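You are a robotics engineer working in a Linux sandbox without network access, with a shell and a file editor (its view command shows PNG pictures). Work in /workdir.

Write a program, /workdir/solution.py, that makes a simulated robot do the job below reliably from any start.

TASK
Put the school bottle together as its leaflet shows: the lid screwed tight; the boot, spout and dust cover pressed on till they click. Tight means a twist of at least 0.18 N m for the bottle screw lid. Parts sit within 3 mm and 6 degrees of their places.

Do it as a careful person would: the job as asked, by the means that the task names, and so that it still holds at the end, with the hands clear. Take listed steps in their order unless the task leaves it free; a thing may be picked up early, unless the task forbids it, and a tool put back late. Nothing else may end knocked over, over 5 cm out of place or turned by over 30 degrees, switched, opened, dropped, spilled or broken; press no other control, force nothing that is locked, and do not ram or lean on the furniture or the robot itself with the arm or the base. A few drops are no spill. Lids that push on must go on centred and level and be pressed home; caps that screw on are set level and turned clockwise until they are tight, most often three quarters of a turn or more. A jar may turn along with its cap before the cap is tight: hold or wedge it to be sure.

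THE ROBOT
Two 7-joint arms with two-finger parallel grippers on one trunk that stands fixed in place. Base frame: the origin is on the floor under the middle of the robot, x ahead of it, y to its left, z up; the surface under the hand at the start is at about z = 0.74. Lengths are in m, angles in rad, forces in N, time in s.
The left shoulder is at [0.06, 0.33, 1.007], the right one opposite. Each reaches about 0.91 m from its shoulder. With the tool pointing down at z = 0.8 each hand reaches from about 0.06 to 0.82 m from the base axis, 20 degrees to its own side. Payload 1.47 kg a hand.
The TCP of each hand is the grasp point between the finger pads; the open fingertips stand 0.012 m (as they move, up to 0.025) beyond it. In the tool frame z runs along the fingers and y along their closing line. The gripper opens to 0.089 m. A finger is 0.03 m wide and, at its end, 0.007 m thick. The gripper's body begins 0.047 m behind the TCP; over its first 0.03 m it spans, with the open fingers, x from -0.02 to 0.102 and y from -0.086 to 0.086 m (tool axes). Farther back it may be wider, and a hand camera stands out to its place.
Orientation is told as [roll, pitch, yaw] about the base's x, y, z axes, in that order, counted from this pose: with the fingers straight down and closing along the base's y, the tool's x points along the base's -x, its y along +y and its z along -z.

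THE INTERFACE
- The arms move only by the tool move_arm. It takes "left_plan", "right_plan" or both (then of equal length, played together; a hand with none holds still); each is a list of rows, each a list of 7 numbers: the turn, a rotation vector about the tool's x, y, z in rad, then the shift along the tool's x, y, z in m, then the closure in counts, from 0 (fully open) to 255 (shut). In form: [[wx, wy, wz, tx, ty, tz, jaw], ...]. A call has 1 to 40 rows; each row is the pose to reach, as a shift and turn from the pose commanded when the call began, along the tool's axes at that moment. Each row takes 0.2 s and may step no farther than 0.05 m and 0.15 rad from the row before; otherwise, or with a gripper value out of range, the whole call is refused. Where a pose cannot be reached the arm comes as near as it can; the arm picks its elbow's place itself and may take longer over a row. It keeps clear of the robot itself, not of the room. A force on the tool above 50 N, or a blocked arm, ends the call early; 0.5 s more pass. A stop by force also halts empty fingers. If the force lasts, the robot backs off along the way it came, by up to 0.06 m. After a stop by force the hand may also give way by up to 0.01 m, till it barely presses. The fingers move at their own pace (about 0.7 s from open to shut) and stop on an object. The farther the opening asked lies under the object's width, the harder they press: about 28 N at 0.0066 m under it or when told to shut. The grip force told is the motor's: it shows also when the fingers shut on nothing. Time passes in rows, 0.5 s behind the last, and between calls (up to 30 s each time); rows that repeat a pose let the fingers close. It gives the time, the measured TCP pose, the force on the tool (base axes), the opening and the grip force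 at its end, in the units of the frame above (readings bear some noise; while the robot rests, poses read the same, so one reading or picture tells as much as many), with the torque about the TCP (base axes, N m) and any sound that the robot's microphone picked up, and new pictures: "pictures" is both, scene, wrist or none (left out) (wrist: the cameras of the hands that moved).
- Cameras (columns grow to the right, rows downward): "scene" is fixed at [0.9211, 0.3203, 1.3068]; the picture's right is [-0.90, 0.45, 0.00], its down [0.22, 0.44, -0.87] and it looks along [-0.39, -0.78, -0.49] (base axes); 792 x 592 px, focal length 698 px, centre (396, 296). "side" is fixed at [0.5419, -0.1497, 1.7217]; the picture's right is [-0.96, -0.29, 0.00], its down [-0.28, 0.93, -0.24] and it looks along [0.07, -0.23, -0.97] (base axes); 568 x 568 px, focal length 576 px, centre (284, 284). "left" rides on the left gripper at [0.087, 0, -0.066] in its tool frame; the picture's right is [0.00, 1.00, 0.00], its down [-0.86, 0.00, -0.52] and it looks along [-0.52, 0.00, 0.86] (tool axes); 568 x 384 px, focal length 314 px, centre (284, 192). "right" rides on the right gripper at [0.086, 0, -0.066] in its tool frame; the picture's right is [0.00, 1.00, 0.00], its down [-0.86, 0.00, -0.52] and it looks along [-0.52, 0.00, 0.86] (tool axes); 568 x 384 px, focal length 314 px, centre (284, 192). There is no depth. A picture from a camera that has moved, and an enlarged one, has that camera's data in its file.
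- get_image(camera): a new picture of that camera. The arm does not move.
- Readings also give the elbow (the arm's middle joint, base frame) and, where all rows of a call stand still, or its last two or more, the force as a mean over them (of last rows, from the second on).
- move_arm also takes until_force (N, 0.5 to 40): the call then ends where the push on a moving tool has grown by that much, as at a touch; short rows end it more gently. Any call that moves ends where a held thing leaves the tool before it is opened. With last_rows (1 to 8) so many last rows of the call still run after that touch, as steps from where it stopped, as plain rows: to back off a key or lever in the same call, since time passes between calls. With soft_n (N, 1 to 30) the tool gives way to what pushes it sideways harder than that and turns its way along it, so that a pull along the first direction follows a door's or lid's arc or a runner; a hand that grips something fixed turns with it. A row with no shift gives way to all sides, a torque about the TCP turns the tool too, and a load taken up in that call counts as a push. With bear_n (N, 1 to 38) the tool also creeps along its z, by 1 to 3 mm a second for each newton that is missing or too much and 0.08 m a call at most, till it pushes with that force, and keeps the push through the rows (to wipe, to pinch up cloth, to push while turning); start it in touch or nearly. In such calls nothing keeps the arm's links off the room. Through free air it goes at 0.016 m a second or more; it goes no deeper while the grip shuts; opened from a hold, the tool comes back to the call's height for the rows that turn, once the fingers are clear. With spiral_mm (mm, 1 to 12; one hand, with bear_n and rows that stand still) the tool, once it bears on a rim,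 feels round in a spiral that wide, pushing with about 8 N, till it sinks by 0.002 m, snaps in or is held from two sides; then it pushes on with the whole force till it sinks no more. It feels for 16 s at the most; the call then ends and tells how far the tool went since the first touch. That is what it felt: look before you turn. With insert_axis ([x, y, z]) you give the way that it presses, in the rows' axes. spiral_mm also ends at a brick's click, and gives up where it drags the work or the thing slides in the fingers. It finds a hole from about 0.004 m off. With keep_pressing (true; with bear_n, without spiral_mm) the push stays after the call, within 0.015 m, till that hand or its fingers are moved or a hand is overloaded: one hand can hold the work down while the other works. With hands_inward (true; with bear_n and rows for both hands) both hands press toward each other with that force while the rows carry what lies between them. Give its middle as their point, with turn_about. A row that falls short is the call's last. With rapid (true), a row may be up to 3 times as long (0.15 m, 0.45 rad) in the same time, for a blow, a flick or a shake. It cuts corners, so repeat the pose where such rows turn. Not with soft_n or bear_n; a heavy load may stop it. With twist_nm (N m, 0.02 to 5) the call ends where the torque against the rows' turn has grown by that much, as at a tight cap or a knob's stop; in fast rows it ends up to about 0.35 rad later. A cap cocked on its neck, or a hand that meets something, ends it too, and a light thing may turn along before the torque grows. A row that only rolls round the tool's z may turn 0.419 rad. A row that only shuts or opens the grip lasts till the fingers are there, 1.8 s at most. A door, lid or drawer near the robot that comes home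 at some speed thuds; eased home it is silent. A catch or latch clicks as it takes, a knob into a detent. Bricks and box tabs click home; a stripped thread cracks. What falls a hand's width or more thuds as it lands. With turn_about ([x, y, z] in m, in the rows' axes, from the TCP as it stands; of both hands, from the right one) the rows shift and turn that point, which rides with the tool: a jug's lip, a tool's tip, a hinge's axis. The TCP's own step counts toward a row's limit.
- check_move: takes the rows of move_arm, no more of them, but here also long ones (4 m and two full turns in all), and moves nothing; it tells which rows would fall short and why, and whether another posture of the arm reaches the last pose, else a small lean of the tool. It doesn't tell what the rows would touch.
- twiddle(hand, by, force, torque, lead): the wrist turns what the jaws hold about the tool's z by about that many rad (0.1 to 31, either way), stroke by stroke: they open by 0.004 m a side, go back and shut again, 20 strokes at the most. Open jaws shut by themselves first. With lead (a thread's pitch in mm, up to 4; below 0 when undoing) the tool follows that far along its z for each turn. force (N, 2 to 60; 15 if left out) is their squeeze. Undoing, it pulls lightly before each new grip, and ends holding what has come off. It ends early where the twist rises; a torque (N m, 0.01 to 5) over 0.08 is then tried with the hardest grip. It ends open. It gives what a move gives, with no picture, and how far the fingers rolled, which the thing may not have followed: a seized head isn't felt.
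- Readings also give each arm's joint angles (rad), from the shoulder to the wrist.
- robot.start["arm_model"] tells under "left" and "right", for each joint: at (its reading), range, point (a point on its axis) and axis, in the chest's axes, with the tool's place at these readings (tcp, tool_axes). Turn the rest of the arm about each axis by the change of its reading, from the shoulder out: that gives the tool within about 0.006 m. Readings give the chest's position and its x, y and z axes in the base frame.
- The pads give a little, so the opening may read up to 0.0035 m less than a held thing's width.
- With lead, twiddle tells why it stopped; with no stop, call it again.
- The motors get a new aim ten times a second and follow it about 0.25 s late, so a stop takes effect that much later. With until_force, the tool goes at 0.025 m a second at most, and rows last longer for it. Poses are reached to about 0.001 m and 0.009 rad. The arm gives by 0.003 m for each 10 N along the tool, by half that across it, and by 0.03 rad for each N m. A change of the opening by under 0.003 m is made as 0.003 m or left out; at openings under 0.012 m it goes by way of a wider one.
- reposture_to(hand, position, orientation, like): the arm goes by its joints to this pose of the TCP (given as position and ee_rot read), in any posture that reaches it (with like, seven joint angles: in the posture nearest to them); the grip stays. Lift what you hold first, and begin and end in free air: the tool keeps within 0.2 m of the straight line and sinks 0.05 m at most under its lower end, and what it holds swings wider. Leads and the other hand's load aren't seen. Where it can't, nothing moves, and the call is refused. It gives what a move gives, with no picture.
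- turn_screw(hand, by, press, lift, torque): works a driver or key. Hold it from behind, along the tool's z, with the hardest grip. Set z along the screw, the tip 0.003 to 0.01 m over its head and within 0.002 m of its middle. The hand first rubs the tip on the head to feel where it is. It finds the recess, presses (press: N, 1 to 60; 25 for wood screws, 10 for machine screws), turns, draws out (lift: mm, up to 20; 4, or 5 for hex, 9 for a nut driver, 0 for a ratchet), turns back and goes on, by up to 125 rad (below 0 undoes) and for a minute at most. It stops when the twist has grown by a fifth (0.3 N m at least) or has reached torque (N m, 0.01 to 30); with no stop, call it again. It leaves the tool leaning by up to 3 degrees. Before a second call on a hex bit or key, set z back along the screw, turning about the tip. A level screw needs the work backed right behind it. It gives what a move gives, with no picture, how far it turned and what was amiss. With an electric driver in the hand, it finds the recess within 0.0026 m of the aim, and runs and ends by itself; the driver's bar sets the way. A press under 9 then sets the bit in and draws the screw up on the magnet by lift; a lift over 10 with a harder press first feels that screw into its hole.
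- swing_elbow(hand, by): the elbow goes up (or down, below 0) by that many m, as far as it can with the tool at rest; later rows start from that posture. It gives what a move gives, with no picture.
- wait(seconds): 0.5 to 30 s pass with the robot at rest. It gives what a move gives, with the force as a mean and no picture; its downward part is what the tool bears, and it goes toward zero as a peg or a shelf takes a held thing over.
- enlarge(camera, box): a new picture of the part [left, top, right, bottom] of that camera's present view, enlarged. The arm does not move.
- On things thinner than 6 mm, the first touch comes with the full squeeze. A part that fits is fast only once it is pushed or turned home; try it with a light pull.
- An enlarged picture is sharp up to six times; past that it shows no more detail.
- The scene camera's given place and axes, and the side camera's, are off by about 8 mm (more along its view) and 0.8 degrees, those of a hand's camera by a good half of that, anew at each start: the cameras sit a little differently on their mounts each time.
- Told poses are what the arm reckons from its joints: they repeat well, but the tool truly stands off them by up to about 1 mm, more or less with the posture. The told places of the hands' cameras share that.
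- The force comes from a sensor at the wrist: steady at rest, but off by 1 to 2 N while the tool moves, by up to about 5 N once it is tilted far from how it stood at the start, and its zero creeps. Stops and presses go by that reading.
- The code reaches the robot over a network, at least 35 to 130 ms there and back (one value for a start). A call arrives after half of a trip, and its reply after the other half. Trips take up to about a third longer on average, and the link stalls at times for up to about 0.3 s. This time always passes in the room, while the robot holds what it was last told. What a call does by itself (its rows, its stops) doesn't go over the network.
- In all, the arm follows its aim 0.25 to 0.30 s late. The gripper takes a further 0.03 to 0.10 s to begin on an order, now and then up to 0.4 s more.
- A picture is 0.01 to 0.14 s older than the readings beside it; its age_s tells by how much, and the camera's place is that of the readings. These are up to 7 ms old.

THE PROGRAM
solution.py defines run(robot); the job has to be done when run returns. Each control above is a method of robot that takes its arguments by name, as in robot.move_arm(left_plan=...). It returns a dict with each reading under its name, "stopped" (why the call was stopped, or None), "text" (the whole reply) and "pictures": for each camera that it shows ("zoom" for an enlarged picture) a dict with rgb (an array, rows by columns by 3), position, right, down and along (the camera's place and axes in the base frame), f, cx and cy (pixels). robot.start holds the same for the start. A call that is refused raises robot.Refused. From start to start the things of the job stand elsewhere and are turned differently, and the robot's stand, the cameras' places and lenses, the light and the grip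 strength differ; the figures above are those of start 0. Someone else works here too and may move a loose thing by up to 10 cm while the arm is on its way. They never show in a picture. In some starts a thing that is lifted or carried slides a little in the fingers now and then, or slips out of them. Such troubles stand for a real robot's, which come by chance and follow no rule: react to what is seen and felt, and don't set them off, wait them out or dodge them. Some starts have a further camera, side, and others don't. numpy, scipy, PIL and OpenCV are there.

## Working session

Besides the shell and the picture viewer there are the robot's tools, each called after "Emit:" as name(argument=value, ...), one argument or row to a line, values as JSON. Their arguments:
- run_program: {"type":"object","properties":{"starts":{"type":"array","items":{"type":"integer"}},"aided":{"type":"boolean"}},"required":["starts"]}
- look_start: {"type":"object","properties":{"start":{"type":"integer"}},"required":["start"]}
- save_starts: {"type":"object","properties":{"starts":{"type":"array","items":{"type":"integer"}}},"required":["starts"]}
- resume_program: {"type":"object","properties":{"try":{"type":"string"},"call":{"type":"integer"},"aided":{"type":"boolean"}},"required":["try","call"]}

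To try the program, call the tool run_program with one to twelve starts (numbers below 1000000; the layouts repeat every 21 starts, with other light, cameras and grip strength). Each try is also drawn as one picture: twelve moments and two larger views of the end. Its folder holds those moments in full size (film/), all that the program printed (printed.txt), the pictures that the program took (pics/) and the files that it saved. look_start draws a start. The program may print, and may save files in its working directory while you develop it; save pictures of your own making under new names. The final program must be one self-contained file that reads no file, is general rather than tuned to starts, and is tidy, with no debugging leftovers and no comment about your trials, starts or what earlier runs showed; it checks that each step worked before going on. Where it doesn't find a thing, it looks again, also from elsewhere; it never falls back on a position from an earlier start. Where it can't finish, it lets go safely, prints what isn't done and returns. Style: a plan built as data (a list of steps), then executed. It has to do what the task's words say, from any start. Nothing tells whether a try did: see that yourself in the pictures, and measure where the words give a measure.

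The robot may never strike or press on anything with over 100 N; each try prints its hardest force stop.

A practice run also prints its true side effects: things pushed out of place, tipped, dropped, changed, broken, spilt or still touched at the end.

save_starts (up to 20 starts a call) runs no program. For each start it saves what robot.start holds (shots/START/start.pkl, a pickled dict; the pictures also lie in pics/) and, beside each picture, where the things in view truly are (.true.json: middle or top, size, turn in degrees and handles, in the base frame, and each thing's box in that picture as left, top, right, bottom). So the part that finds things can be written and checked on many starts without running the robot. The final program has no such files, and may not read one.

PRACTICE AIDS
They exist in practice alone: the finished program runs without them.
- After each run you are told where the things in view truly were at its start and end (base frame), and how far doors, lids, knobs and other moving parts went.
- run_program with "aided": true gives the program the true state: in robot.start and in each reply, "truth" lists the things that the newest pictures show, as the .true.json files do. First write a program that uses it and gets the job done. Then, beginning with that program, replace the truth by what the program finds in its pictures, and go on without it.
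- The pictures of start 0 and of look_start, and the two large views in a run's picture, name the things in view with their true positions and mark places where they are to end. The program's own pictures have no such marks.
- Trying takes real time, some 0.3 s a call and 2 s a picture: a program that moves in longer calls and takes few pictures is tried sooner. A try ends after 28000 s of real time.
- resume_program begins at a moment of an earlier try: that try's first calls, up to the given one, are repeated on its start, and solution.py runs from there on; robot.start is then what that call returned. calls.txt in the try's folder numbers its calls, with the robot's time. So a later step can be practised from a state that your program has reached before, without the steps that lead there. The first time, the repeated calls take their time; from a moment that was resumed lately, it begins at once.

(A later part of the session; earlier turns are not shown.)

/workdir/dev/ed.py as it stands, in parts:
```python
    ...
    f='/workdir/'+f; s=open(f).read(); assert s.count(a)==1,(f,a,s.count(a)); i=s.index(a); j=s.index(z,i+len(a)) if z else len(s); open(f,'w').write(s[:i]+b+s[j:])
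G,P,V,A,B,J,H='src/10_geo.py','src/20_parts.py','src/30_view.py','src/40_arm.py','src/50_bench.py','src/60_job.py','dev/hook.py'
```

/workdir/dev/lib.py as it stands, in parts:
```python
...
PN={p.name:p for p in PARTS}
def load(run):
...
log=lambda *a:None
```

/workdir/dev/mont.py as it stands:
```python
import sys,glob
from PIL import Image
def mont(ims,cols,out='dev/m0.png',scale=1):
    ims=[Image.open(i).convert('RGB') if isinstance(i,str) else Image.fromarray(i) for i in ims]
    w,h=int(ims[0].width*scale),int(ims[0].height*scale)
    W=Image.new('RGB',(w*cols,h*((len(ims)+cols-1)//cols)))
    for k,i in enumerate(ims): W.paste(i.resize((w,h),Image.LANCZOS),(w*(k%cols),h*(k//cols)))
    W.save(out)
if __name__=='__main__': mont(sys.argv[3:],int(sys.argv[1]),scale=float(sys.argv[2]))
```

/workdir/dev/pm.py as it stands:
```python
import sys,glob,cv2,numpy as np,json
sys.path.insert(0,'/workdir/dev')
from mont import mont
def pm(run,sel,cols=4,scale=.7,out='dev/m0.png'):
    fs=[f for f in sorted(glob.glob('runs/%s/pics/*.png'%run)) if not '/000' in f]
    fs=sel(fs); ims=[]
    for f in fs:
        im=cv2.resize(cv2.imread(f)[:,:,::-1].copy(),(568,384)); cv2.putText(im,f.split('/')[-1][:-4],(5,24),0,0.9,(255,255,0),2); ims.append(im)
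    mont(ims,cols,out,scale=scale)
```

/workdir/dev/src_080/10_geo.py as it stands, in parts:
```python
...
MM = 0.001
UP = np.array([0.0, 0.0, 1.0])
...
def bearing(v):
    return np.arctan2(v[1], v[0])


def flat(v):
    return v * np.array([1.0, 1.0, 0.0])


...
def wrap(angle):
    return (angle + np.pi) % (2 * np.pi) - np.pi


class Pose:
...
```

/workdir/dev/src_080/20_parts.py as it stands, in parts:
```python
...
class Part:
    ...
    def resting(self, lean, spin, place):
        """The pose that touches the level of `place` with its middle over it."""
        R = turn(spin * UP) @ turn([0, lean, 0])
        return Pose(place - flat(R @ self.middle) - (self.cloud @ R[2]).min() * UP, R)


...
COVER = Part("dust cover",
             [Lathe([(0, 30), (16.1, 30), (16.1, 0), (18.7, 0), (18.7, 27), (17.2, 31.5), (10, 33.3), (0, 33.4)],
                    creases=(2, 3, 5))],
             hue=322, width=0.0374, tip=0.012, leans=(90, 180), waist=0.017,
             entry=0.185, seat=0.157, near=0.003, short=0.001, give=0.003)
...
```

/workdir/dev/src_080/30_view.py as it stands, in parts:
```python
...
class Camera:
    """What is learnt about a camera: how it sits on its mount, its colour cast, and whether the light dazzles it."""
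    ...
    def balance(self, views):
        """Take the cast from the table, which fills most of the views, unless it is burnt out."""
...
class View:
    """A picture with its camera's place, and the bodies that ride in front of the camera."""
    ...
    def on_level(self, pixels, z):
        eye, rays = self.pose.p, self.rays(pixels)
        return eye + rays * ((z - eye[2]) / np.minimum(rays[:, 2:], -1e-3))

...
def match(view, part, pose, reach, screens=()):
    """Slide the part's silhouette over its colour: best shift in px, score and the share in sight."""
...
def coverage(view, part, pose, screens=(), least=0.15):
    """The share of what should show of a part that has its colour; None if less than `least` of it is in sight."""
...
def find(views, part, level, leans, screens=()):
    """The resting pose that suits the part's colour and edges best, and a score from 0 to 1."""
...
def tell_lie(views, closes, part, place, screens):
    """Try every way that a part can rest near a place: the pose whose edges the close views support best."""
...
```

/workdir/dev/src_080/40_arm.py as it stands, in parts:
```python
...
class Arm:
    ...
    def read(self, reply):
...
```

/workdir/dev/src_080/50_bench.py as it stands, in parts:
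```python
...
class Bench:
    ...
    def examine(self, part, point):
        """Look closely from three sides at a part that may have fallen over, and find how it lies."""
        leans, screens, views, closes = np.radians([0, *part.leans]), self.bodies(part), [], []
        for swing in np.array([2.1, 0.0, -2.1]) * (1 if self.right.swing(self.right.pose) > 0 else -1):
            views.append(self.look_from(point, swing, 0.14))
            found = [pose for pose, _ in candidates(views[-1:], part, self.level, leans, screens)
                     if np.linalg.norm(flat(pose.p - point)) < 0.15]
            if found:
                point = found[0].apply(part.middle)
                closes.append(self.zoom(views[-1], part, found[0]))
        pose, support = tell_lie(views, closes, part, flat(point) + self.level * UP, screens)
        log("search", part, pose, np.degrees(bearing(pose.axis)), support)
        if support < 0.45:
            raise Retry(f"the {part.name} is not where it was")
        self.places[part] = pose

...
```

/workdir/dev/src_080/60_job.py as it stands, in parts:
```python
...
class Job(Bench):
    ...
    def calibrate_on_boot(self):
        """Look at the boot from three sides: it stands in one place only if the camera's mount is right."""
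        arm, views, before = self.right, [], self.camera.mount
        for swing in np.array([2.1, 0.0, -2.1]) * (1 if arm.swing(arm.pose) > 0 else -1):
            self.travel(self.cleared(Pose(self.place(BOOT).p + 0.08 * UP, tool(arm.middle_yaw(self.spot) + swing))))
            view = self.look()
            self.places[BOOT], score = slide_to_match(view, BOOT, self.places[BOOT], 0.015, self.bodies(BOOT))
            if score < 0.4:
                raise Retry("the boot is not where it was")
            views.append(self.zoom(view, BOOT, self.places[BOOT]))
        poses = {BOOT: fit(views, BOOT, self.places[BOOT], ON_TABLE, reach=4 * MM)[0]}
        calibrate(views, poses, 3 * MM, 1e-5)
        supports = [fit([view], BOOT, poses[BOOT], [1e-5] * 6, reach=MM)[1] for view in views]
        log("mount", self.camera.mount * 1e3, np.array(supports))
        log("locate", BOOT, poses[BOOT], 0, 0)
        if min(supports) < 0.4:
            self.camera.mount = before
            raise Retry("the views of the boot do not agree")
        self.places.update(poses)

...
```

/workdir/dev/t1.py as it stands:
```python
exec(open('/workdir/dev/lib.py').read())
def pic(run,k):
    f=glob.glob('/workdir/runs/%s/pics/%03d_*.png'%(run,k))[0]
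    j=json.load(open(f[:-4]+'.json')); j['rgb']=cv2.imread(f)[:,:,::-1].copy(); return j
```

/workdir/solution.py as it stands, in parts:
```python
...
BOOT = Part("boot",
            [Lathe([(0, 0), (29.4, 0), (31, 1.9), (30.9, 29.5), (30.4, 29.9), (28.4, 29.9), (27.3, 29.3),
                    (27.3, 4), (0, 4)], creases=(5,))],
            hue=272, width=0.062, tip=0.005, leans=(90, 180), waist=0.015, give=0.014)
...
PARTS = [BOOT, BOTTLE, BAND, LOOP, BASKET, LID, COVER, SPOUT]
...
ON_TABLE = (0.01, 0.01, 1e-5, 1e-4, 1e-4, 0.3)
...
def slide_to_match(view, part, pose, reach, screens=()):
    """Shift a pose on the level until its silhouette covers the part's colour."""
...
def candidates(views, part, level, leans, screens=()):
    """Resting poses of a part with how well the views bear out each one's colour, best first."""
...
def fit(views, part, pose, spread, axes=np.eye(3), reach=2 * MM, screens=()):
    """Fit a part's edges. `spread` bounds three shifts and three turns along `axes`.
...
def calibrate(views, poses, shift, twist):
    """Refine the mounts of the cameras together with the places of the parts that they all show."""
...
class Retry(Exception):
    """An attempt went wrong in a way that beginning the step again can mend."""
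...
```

```bash
cd /workdir; python3 -c "
import sys,os; sys.path.insert(0,'dev')
from pm import pm
n=lambda f:int(os.path.basename(f).split('_')[0])
import glob
print([os.path.basename(f)[:-4] for f in sorted(glob.glob('runs/080_start60031/pics/*.png')) if n(f)>480])
pm('080_start60031', lambda fs:[f for f in fs if n(f)>490][:24], 6, .5)
"
```

```text
['483_right', '484_zoom', '500_right', '503_right', '506_right', '509_right', '514_right', '518_right', '519_zoom', '523_right', '524_zoom', '528_right', '529_zoom', '538_right', '541_right', '544_right', '547_right', '552_right', '556_right', '557_zoom', '562_right', '563_zoom', '568_right', '569_zoom', '573_right', '582_right', '586_right', '589_right', '592_right', '597_right', '601_right', '602_zoom', '606_right', '607_zoom', '611_right', '612_zoom', '617_right', '621_right', '625_right', '628_right', '631_right', '635_right', '638_right', '642_right', '647_right', '651_right', '652_zoom', '658_right', '659_zoom', '665_right', '666_zoom', '675_right', '678_right', '681_right', '684_right', '688_right', '692_right', '693_zoom', '698_right', '699_zoom', '703_right', '704_zoom', '715_right', '718_right', '721_right', '724_right', '729_right', '733_right', '734_zoom', '738_right', '739_zoom', '743_right', '744_zoom', '752_right', '755_right', '758_right', '761_right', '766_right', '770_right', '771_zoom', '775_right', '776_zoom', '780_right', '781_zoom']
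```

View /workdir/dev/m0.png

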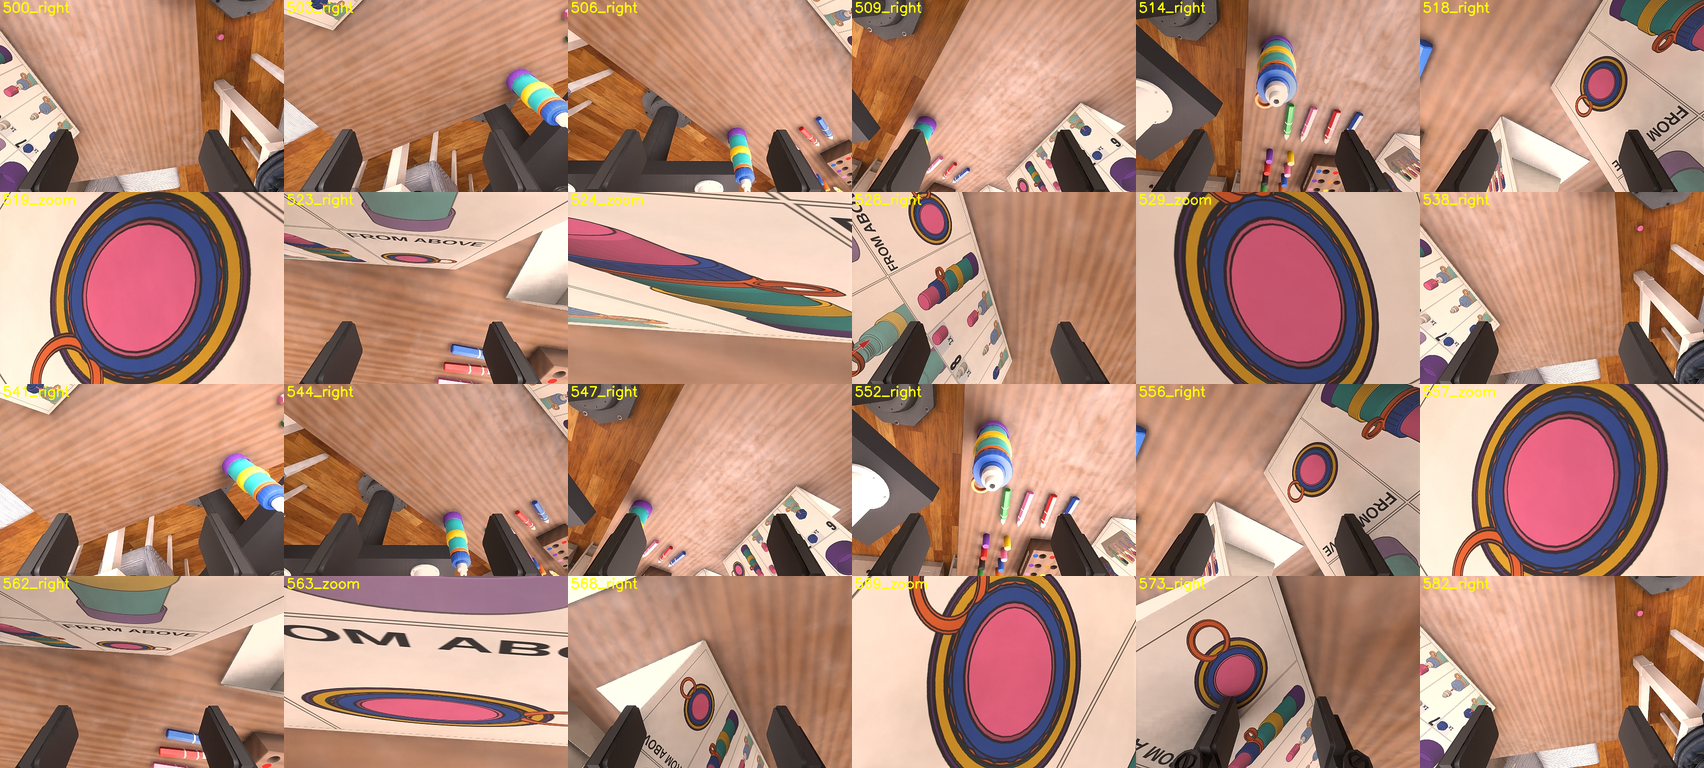

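```bash
cd /workdir; grep -h -A1 "  lies" runs/*/log.txt | grep search | awk '{print $NF}' | sort -n | tr '\n' ' '; echo; grep -A1 "  lies" runs/0[6-7]*/log.txt | grep search | cut -c1-150 | tail -30
cat > dev/t5.py <<'E'
exec(open('/workdir/dev/t1.py').read())
run='080_start60031'
C=Camera(); C.balance([View(pic(run,k),C) for k in (6,9,13,17)] if 0 else [View(pic(run,k),C) for k in (500,503,506,509)])
C.mount[:3]=[2e-3,-.4e-3,1.1e-3]
for ks in ((500,503,506,509),(538,541,544,547),(582,586,589,592)):
    V=[View(pic(run,k),C) for k in ks]
    for leans in ([0.0],np.radians(COVER.leans)):
        p,s=find(V,COVER,.74,leans); print(ks[0],None if p is None else (p.p*1e3,round(np.degrees(p.lean))),round(s,2))
for ks in ((518,523,528),(556,562,568),(601,606,611),(651,658,665),(692,698,703),(733,738,743),(770,775,780)):
    V=[View(pic(run,k),C) for k in ks]; Z=[View(pic(run,k+1),C) for k in ks]
    pt=Z[-1].on_level(Z[-1].size/2,.755)[0]
    pose,s=tell_lie(V,Z,COVER,flat(pt)+.74*UP,[])
    print(ks,pose.p*1e3,round(np.degrees(pose.lean)),round(s,2),np.array([coverage(v,COVER,pose) or 0 for v in V]),np.array([match(v,COVER,pose,3*MM)[1] for v in V]))
E
python3 dev/t5.py
```

```text
0 0 0 0 0 0 0 0 0 0 0 0 0 0 0 0 0 0 0 0 0 0 0 0 0 0 0 0 0 0 0 0 0 0.10 0.12 0.14 0.15 0.16 0.22 0.23 0.50 0.55 0.56 0.56 0.56 0.58 0.59 0.60 0.64 0.65 0.65 0.66 0.66 0.69 0.71 0.72 0.74 0.77 0.79 0.80 0.82 0.82 0.82 0.85 0.88 0.88 0.89 0.91 0.93 0.93 0.93 0.94 0.94 0.94 0.95 0.95 0.95 0.95 0.95 0.97 0.98 0.98 0.98 0.99 0.99 0.99 0.99 86 86 86 86 86 86 86 86 86 86 86 86 86 86 86 86 90 90 90 90 90 90 92 109 109 109 117 180 180 
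runs/067_start0/log.txt-109/29  search bottle [835.6 -220.0 739.8] -163.73 0.82
runs/067_start0/log.txt-404/99  search spout [623.5 -111.4 751.8] lean 90.0 -127.44 0.14
runs/067_start0/log.txt-429/107 search spout [626.2 -58.6 751.8] lean 90.0 16.90 0.22
runs/067_start0/log.txt-456/115 search spout [610.0 -116.7 751.8] lean 90.0 -6.01 0.16
runs/067_start0/log.txt-481/123 search spout [608.1 -113.9 754.6] lean 109.0 -1.78 0.12
runs/067_start0/log.txt-506/131 search spout [629.8 -54.1 751.8] lean 90.0 -135.06 0.23
runs/067_start0/log.txt-531/138 search spout [624.1 -100.6 751.8] lean 90.0 -136.07 0.15
runs/067_start0/log.txt-556/146 search spout [613.1 -114.8 739.8] -79.13 0.10
runs/071_start302/log.txt-476/107 search spout [749.9 -271.4 753.9] lean 109.0 147.31 0.78 T[739 -267 734] tilt 109
runs/071_start302/log.txt-514/117 search spout [445.4 -460.8 739.1] 161.68 0.99 T[444 -461 740] tilt 0
runs/071_start303/log.txt-190/47  search grip band [580.8 -544.9 739.4] -153.44 0.91 T[581 -544 740] tilt 0
runs/071_start303/log.txt-358/92  search lid [474.5 -469.2 739.4] -133.13 0.93 T[475 -468 740] tilt 0
runs/071_start304/log.txt-135/35  search bottle [647.9 -265.5 766.6] lean 90.0 -63.75 0.80 T[681 -332 729] tilt 90
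runs/071_start304/log.txt-184/45  search bottle [540.0 -576.0 739.6] -56.16 0.88 T[540 -577 740] tilt 0
runs/071_start304/log.txt-440/105 search lid [600.7 -461.5 739.6] -170.59 0.92 T[601 -462 740] tilt 0
runs/071_start304/log.txt-488/120 search lid [599.5 -461.5 739.6] 126.45 0.92 T[600 -462 740] tilt 0
runs/071_start305/log.txt- 57/15  search boot [573.1 -472.2 739.8] -48.11 0.96 T[574 -472 740] tilt 0
runs/071_start305/log.txt-283/74  search fruit basket [777.0 -293.1 754.1] lean 86.0 -25.00 0.92 T[806 -306 736] tilt 86
runs/071_start305/log.txt-325/84  search fruit basket [483.1 -483.5 754.1] lean 86.0 -113.13 0.94 T[472 -512 733] tilt 86
runs/071_start305/log.txt-366/94  search fruit basket [499.4 -389.5 739.8] -37.60 0.94 T[500 -390 740] tilt 0
runs/071_start305/log.txt-617/147 search dust cover [613.8 -395.7 773.2] lean 180.0 -33.27 0.94 T[614 -396 740] tilt 180
runs/071_start305/log.txt-663/157 search dust cover [486.8 -506.8 758.5] lean 90.0 -114.13 0.92 T[481 -522 739] tilt 90
runs/071_start305/log.txt-702/167 search dust cover [501.8 -405.1 739.8] -134.55 0.93 T[502 -405 740] tilt 0
runs/071_start306/log.txt-170/44  search grip band [574.6 -378.8 739.3] -14.52 0.91 T[575 -379 740] tilt 0
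runs/071_start306/log.txt-541/129 search dust cover [434.7 -384.8 739.3] 65.82 0.98 T[436 -385 740] tilt 0
runs/071_start308/log.txt-294/67  search fruit basket [329.1 -610.4 753.5] lean 86.0 94.67 0.16 T[133 238 -11] tilt 86
runs/071_start308/log.txt-480/118 search fruit basket [325.0 -578.8 739.2] 132.70 0.15 T[133 238 -11] tilt 86
runs/071_start308/log.txt-536/133 search fruit basket [330.7 -575.8 739.2] -42.54 0.10 T[133 238 -11] tilt 86
runs/073_start50009/log.txt-419/97  search lid [433.3 -449.8 739.7] -89.36 0.93
runs/073_start50009/log.txt-537/121 search lid [445.3 -487.5 739.7] -63.36 0.95
500 (array([ 666.97, -820.87,  740.  ]), 0) 0.53
500 (array([ 667.81, -827.21,  758.7 ]), 90) 0.58
538 (array([ 667.05, -820.48,  740.  ]), 0) 0.51
538 (array([ 645.31, -831.32,  758.7 ]), 90) 0.57
582 (array([ 698.59, -849.36,  740.  ]), 0) 0.54
582 (array([ 686.94, -847.38,  773.37]), 180) 0.59
(518, 523, 528) [ 674.96 -729.68  740.  ] 0 0.3 [0.28 0.05 0.47] [ 0.26 -0.07  0.61]
(556, 562, 568) [ 694.58 -692.87  758.7 ] 90 0.63 [0.   0.03 0.35] [0.   0.02 0.4 ]
(601, 606, 611) [ 748.89 -725.6   758.7 ] 90 0.49 [0.04 0.06 0.62] [ 0.   -0.    0.69]
(651, 658, 665) [ 720.87 -780.24  758.7 ] 90 0.56 [0.01 0.06 0.46] [-0.3  -0.01  0.39]
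(692, 698, 703) [ 722.8  -743.87  758.7 ] 90 0.43 [0.06 0.05 0.58] [-0.02 -0.01  0.64]
(733, 738, 743) [ 755.96 -733.4   758.7 ] 90 0.45 [0.06 0.03 0.6 ] [-0.2   0.    0.74]
(770, 775, 780) [ 734.5  -725.68  758.7 ] 90 0.48 [0.05 0.   0.6 ] [-0.12 -0.    0.66]
```

```bash
cd /workdir; cat > dev/t6.py <<'E'
exec(open('/workdir/dev/t1.py').read())
import re,os
for lg in sorted(glob.glob('runs/*/log.txt')):
    L=open(lg).read().split('\n'); hits=[L[i+1] for i in range(len(L)-1) if '  lies' in L[i] and 'search' in L[i+1]]
    run=lg.split('/')[1]
    if not hits or int(run[:3])<55 or not os.path.exists(os.path.dirname(lg)+'/pics.pkl'): continue
    V=load(run)
    for h in hits:
        m=re.match(r'\s*(\d+)/(\d+)\s+search ([a-z ]+) \[(\S+) (\S+) (\S+)\](?: lean (\S+))? (\S+) (\S+)',h)
        if not m: print('?',h); continue
        k=int(m[2]); part=PN[m[3]]; lean=np.radians(float(m[7] or 0)); b=np.radians(float(m[8])); p=np.array([float(m[i]) for i in (4,5,6)])*MM
        pose=min((part.resting(lean,s,0*UP) for s in np.radians(np.arange(0,360,1))),key=lambda q:abs(wrap(bearing(q.axis)-b)) if .1<lean<3 else 0); pose=Pose(p,pose.R)
        vs=[v for v in V[max(1,k-6):k+1] if v is not None and v.f<400][-3:]
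        sc=[(o.solids,q) for o,q in vs[-1].places.items() if o is not part]
        c=[coverage(v,part,pose,sc) for v in vs]
        print(run,part.name,round(np.degrees(lean)),m[9],np.array([1 if x is None else x for x in c]),'med %.2f'%np.median([1 if x is None else x for x in c]))
E
timeout 400 python3 dev/t6.py
```

```text
057_start11074 grip band 0 0.79 [0.84 0.94 0.91] med 0.91
057_start14408 bottle 90 0.77 [0.92 0.99 0.98] med 0.98
057_start14408 bottle 90 0.59 [0.97 0.93 0.93] med 0.93
057_start14408 bottle 0 0.89 [0.96 0.98 0.91] med 0.96
059_start7741 bottle 90 0.50 [0.64 1.   0.96] med 0.96
059_start7741 bottle 90 0.66 [0.96 0.94 0.91] med 0.94
059_start7741 bottle 0 0.93 [0.96 0.95 0.92] med 0.95
059_start7741 bottle 90 0.60 [0.9  0.95 0.91] med 0.91
059_start7741 bottle 0 0.95 [0.91 0.95 0.92] med 0.92
060_start0 bottle 0 0.69 [0.86 0.84 0.77] med 0.84
060_start0 bottle 0 0.66 [0.91 0.8  0.79] med 0.80
060_start13 bottle 90 0.56 [0.95 0.98 0.93] med 0.95
060_start13 bottle 0 0.88 [0.94 0.98 0.95] med 0.95
060_start3 bottle 90 0.65 [0.94 1.   0.95] med 0.95
060_start3 bottle 0 0.72 [0.98 0.99 0.99] med 0.99
060_start8 bottle 90 0.56 [0.93 0.98 0.96] med 0.96
060_start8 bottle 90 0.56 [0.86 0.9  0.88] med 0.88
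060_start8 bottle 0 0.82 [0.96 0.98 0.93] med 0.96
060_start9 bottle 90 0.55 [0.96 0.96 0.95] med 0.96
060_start9 bottle 0 0.71 [0.91 0.98 0.94] med 0.94
065_start101 fruit basket 86 0.41 [0.62 0.85 0.52] med 0.62
065_start101 fruit basket 86 0.23 [0.46 0.39 0.51] med 0.46
065_start101 fruit basket 86 0.18 [0.4  0.39 0.44] med 0.40
065_start101 fruit basket 86 0.20 [0.42 0.34 0.42] med 0.42
065_start103 fruit basket 0 0.12 [0.19 0.28 0.26] med 0.26
065_start103 fruit basket 86 0.15 [0.23 0.3  0.31] med 0.30
065_start103 fruit basket 0 0.12 [0.2  0.27 0.26] med 0.26
065_start103 fruit basket 180 0.14 [0.26 0.32 0.4 ] med 0.32
065_start103 fruit basket 86 0.21 [0.42 0.33 0.42] med 0.42
065_start104 boot 0 0.89 [0.88 0.98 0.98] med 0.98
065_start104 bottle 0 0.87 [0.96 0.95 0.95] med 0.95
065_start104 dust cover 90 0.97 [0.69 0.91 0.89] med 0.89
065_start104 dust cover 0 0.92 [0.88 0.89 0.76] med 0.88
065_start105 lid 0 0.95 [0.77 0.91 0.88] med 0.88
065_start30003 spout 0 0.96 [0.42 0.98 1.  ] med 0.98
067_start0 bottle 0 0.82 [0.9  0.94 1.  ] med 0.94
067_start0 spout 90 0.14 [0.12 0.02 0.95] med 0.12
067_start0 spout 90 0.22 [0.   0.   0.75] med 0.00
067_start0 spout 90 0.16 [0.   0.07 0.94] med 0.07
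067_start0 spout 109 0.12 [0.14 0.45 0.81] med 0.45
067_start0 spout 90 0.23 [0.13 0.   0.83] med 0.13
067_start0 spout 90 0.15 [0.2  0.63 0.69] med 0.63
067_start0 spout 0 0.10 [0.33 0.61 0.73] med 0.61
071_start302 spout 109 0.78 [0.5  0.99 1.  ] med 0.99
071_start302 spout 0 0.99 [0.31 0.99 0.95] med 0.95
071_start303 grip band 0 0.91 [0.77 0.97 0.89] med 0.89
071_start303 lid 0 0.93 [0.81 0.9  0.91] med 0.90
071_start304 bottle 90 0.80 [0.95 0.97 0.95] med 0.95
071_start304 bottle 0 0.88 [0.93 0.98 0.91] med 0.93
071_start304 lid 0 0.92 [0.8  0.92 0.89] med 0.89
071_start304 lid 0 0.92 [0.85 0.92 0.89] med 0.89
071_start305 boot 0 0.96 [0.94 0.99 0.94] med 0.94
071_start305 fruit basket 86 0.92 [0.7  0.8  0.78] med 0.78
071_start305 fruit basket 86 0.94 [0.82 0.78 0.74] med 0.78
071_start305 fruit basket 0 0.94 [0.7  0.79 0.56] med 0.70
071_start305 dust cover 180 0.94 [0.66 0.92 0.88] med 0.88
071_start305 dust cover 90 0.92 [0.92 0.97 0.86] med 0.92
071_start305 dust cover 0 0.93 [0.92 0.95 0.83] med 0.92
071_start306 grip band 0 0.91 [0.79 0.95 0.98] med 0.95
071_start306 dust cover 0 0.98 [0.87 0.95 1.  ] med 0.95
071_start308 fruit basket 86 0.16 [0.25 0.31 0.32] med 0.31
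071_start308 fruit basket 0 0.15 [0.24 0.29 0.3 ] med 0.29
071_start308 fruit basket 0 0.10 [0.17 0.28 0.27] med 0.27
073_start50009 lid 0 0.93 [0.85 0.89 0.9 ] med 0.89
073_start50009 lid 0 0.95 [0.83 0.89 0.88] med 0.88
```

```bash
cd /workdir; python3 - <<'E'
f='src/50_bench.py'; s=open(f).read()
a='''        """Look closely from three sides at a part that may have fallen over, and find how it lies."""
'''
b='''        """Look closely from three sides at a part that may have fallen over, and find how it lies.

        Most of the views have to show it in the same place, which a drawing of it on the leaflet does not pass.
        """
'''
assert s.count(a)==1; s=s.replace(a,b)
a='''        if support < 0.45:
            raise Retry(f"the {part.name} is not where it was")
'''
b='''        shares = [share for view in views if (share := coverage(view, part, pose, screens)) is not None]
        if support < 0.45 or np.median(shares or [0]) < 0.35:
            raise Retry(f"the {part.name} is not where it was")
'''
assert s.count(a)==1; s=s.replace(a,b); open(f,'w').write(s)
f='src/60_job.py'; s=open(f).read()
a='''        supports = [fit([view], BOOT, poses[BOOT], [1e-5] * 6, reach=MM)[1] for view in views]
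        log("mount", self.camera.mount * 1e3, np.array(supports))
        log("locate", BOOT, poses[BOOT], 0, 0)
        if min(supports) < 0.4:
'''
b='''        singly = [fit([view], BOOT, poses[BOOT], ON_TABLE, reach=1.5 * MM) for view in views]
        log("mount", self.camera.mount * 1e3, np.array([support for _, support in singly]))
        log("locate", BOOT, poses[BOOT], 0, 0)
        if any(support < 0.4 or np.linalg.norm(pose.p - poses[BOOT].p) > 1.5 * MM for pose, support in singly):
'''
assert s.count(a)==1; s=s.replace(a,b); open(f,'w').write(s)
E
cat > dev/t7.py <<'E'
exec(open('/workdir/dev/t1.py').read())
run='080_start60033'; C=Camera()
views=[View(pic(run,k),C) for k in (6,9,13,17)]; C.balance(views)
rough={part: found[0][0] for part in PARTS if (found:=candidates(views,part,.74,[0.0])) and found[0][1]>.55}
calibrate(views,rough,5*MM,0.008); m0=C.mount.copy()
for ks in ((58,64,70),(97,102,108),(130,136,141),(164,170,175),(198,203,209),(232,237,242),(264,269,274)):
    C.mount=m0.copy(); V=[View(pic(run,k),C) for k in ks]
    pose=slide_to_match(V[-1],BOOT,Pose(flat(V[-1].on_level(V[-1].size/2,.752)[0])+.74*UP),0.015)[0]
    poses={BOOT:fit(V,BOOT,pose,ON_TABLE,reach=4*MM)[0]}; calibrate(V,poses,3*MM,1e-5)
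    s=[fit([v],BOOT,poses[BOOT],ON_TABLE,reach=1.5*MM) for v in V]
    print(ks,np.array([x for _,x in s]),np.array([np.linalg.norm(p.p-poses[BOOT].p)*1e3 for p,_ in s]))
E
python3 dev/t7.py; dev/build.sh final; diff dev/final_080.py solution.py; awk 'length>120' solution.py | wc -l; python3 -m py_compile solution.py && echo ok
```

```text
(58, 64, 70) [0.9  0.95 0.96] [0.06 0.04 1.  ]
(97, 102, 108) [0.95 0.94 0.89] [1.29 0.02 0.02]
(130, 136, 141) [0.96 0.95 0.9 ] [0.95 0.06 0.1 ]
(164, 170, 175) [0.96 0.95 0.9 ] [1.11 0.04 0.08]
(198, 203, 209) [0.96 0.94 0.9 ] [1.17 0.02 0.03]
(232, 237, 242) [0.96 0.96 0.69] [0.1  0.09 0.93]
(264, 269, 274) [0.95 0.96 0.89] [0.1  0.11 0.63]
 1741 86930 solution.py
961c961,964
<         """Look closely from three sides at a part that may have fallen over, and find how it lies."""
---
>         """Look closely from three sides at a part that may have fallen over, and find how it lies.
> 
>         Most of the views have to show it in the same place, which a drawing of it on the leaflet does not pass.
>         """
971c974,975
<         if support < 0.45:
---
>         shares = [share for view in views if (share := coverage(view, part, pose, screens)) is not None]
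>         if support < 0.45 or np.median(shares or [0]) < 0.35:
1414,1415c1418,1419
<         supports = [fit([view], BOOT, poses[BOOT], [1e-5] * 6, reach=MM)[1] for view in views]
<         if min(supports) < 0.4:
---
>         singly = [fit([view], BOOT, poses[BOOT], ON_TABLE, reach=1.5 * MM) for view in views]
>         if any(support < 0.4 or np.linalg.norm(pose.p - poses[BOOT].p) > 1.5 * MM for pose, support in singly):
0
ok
```

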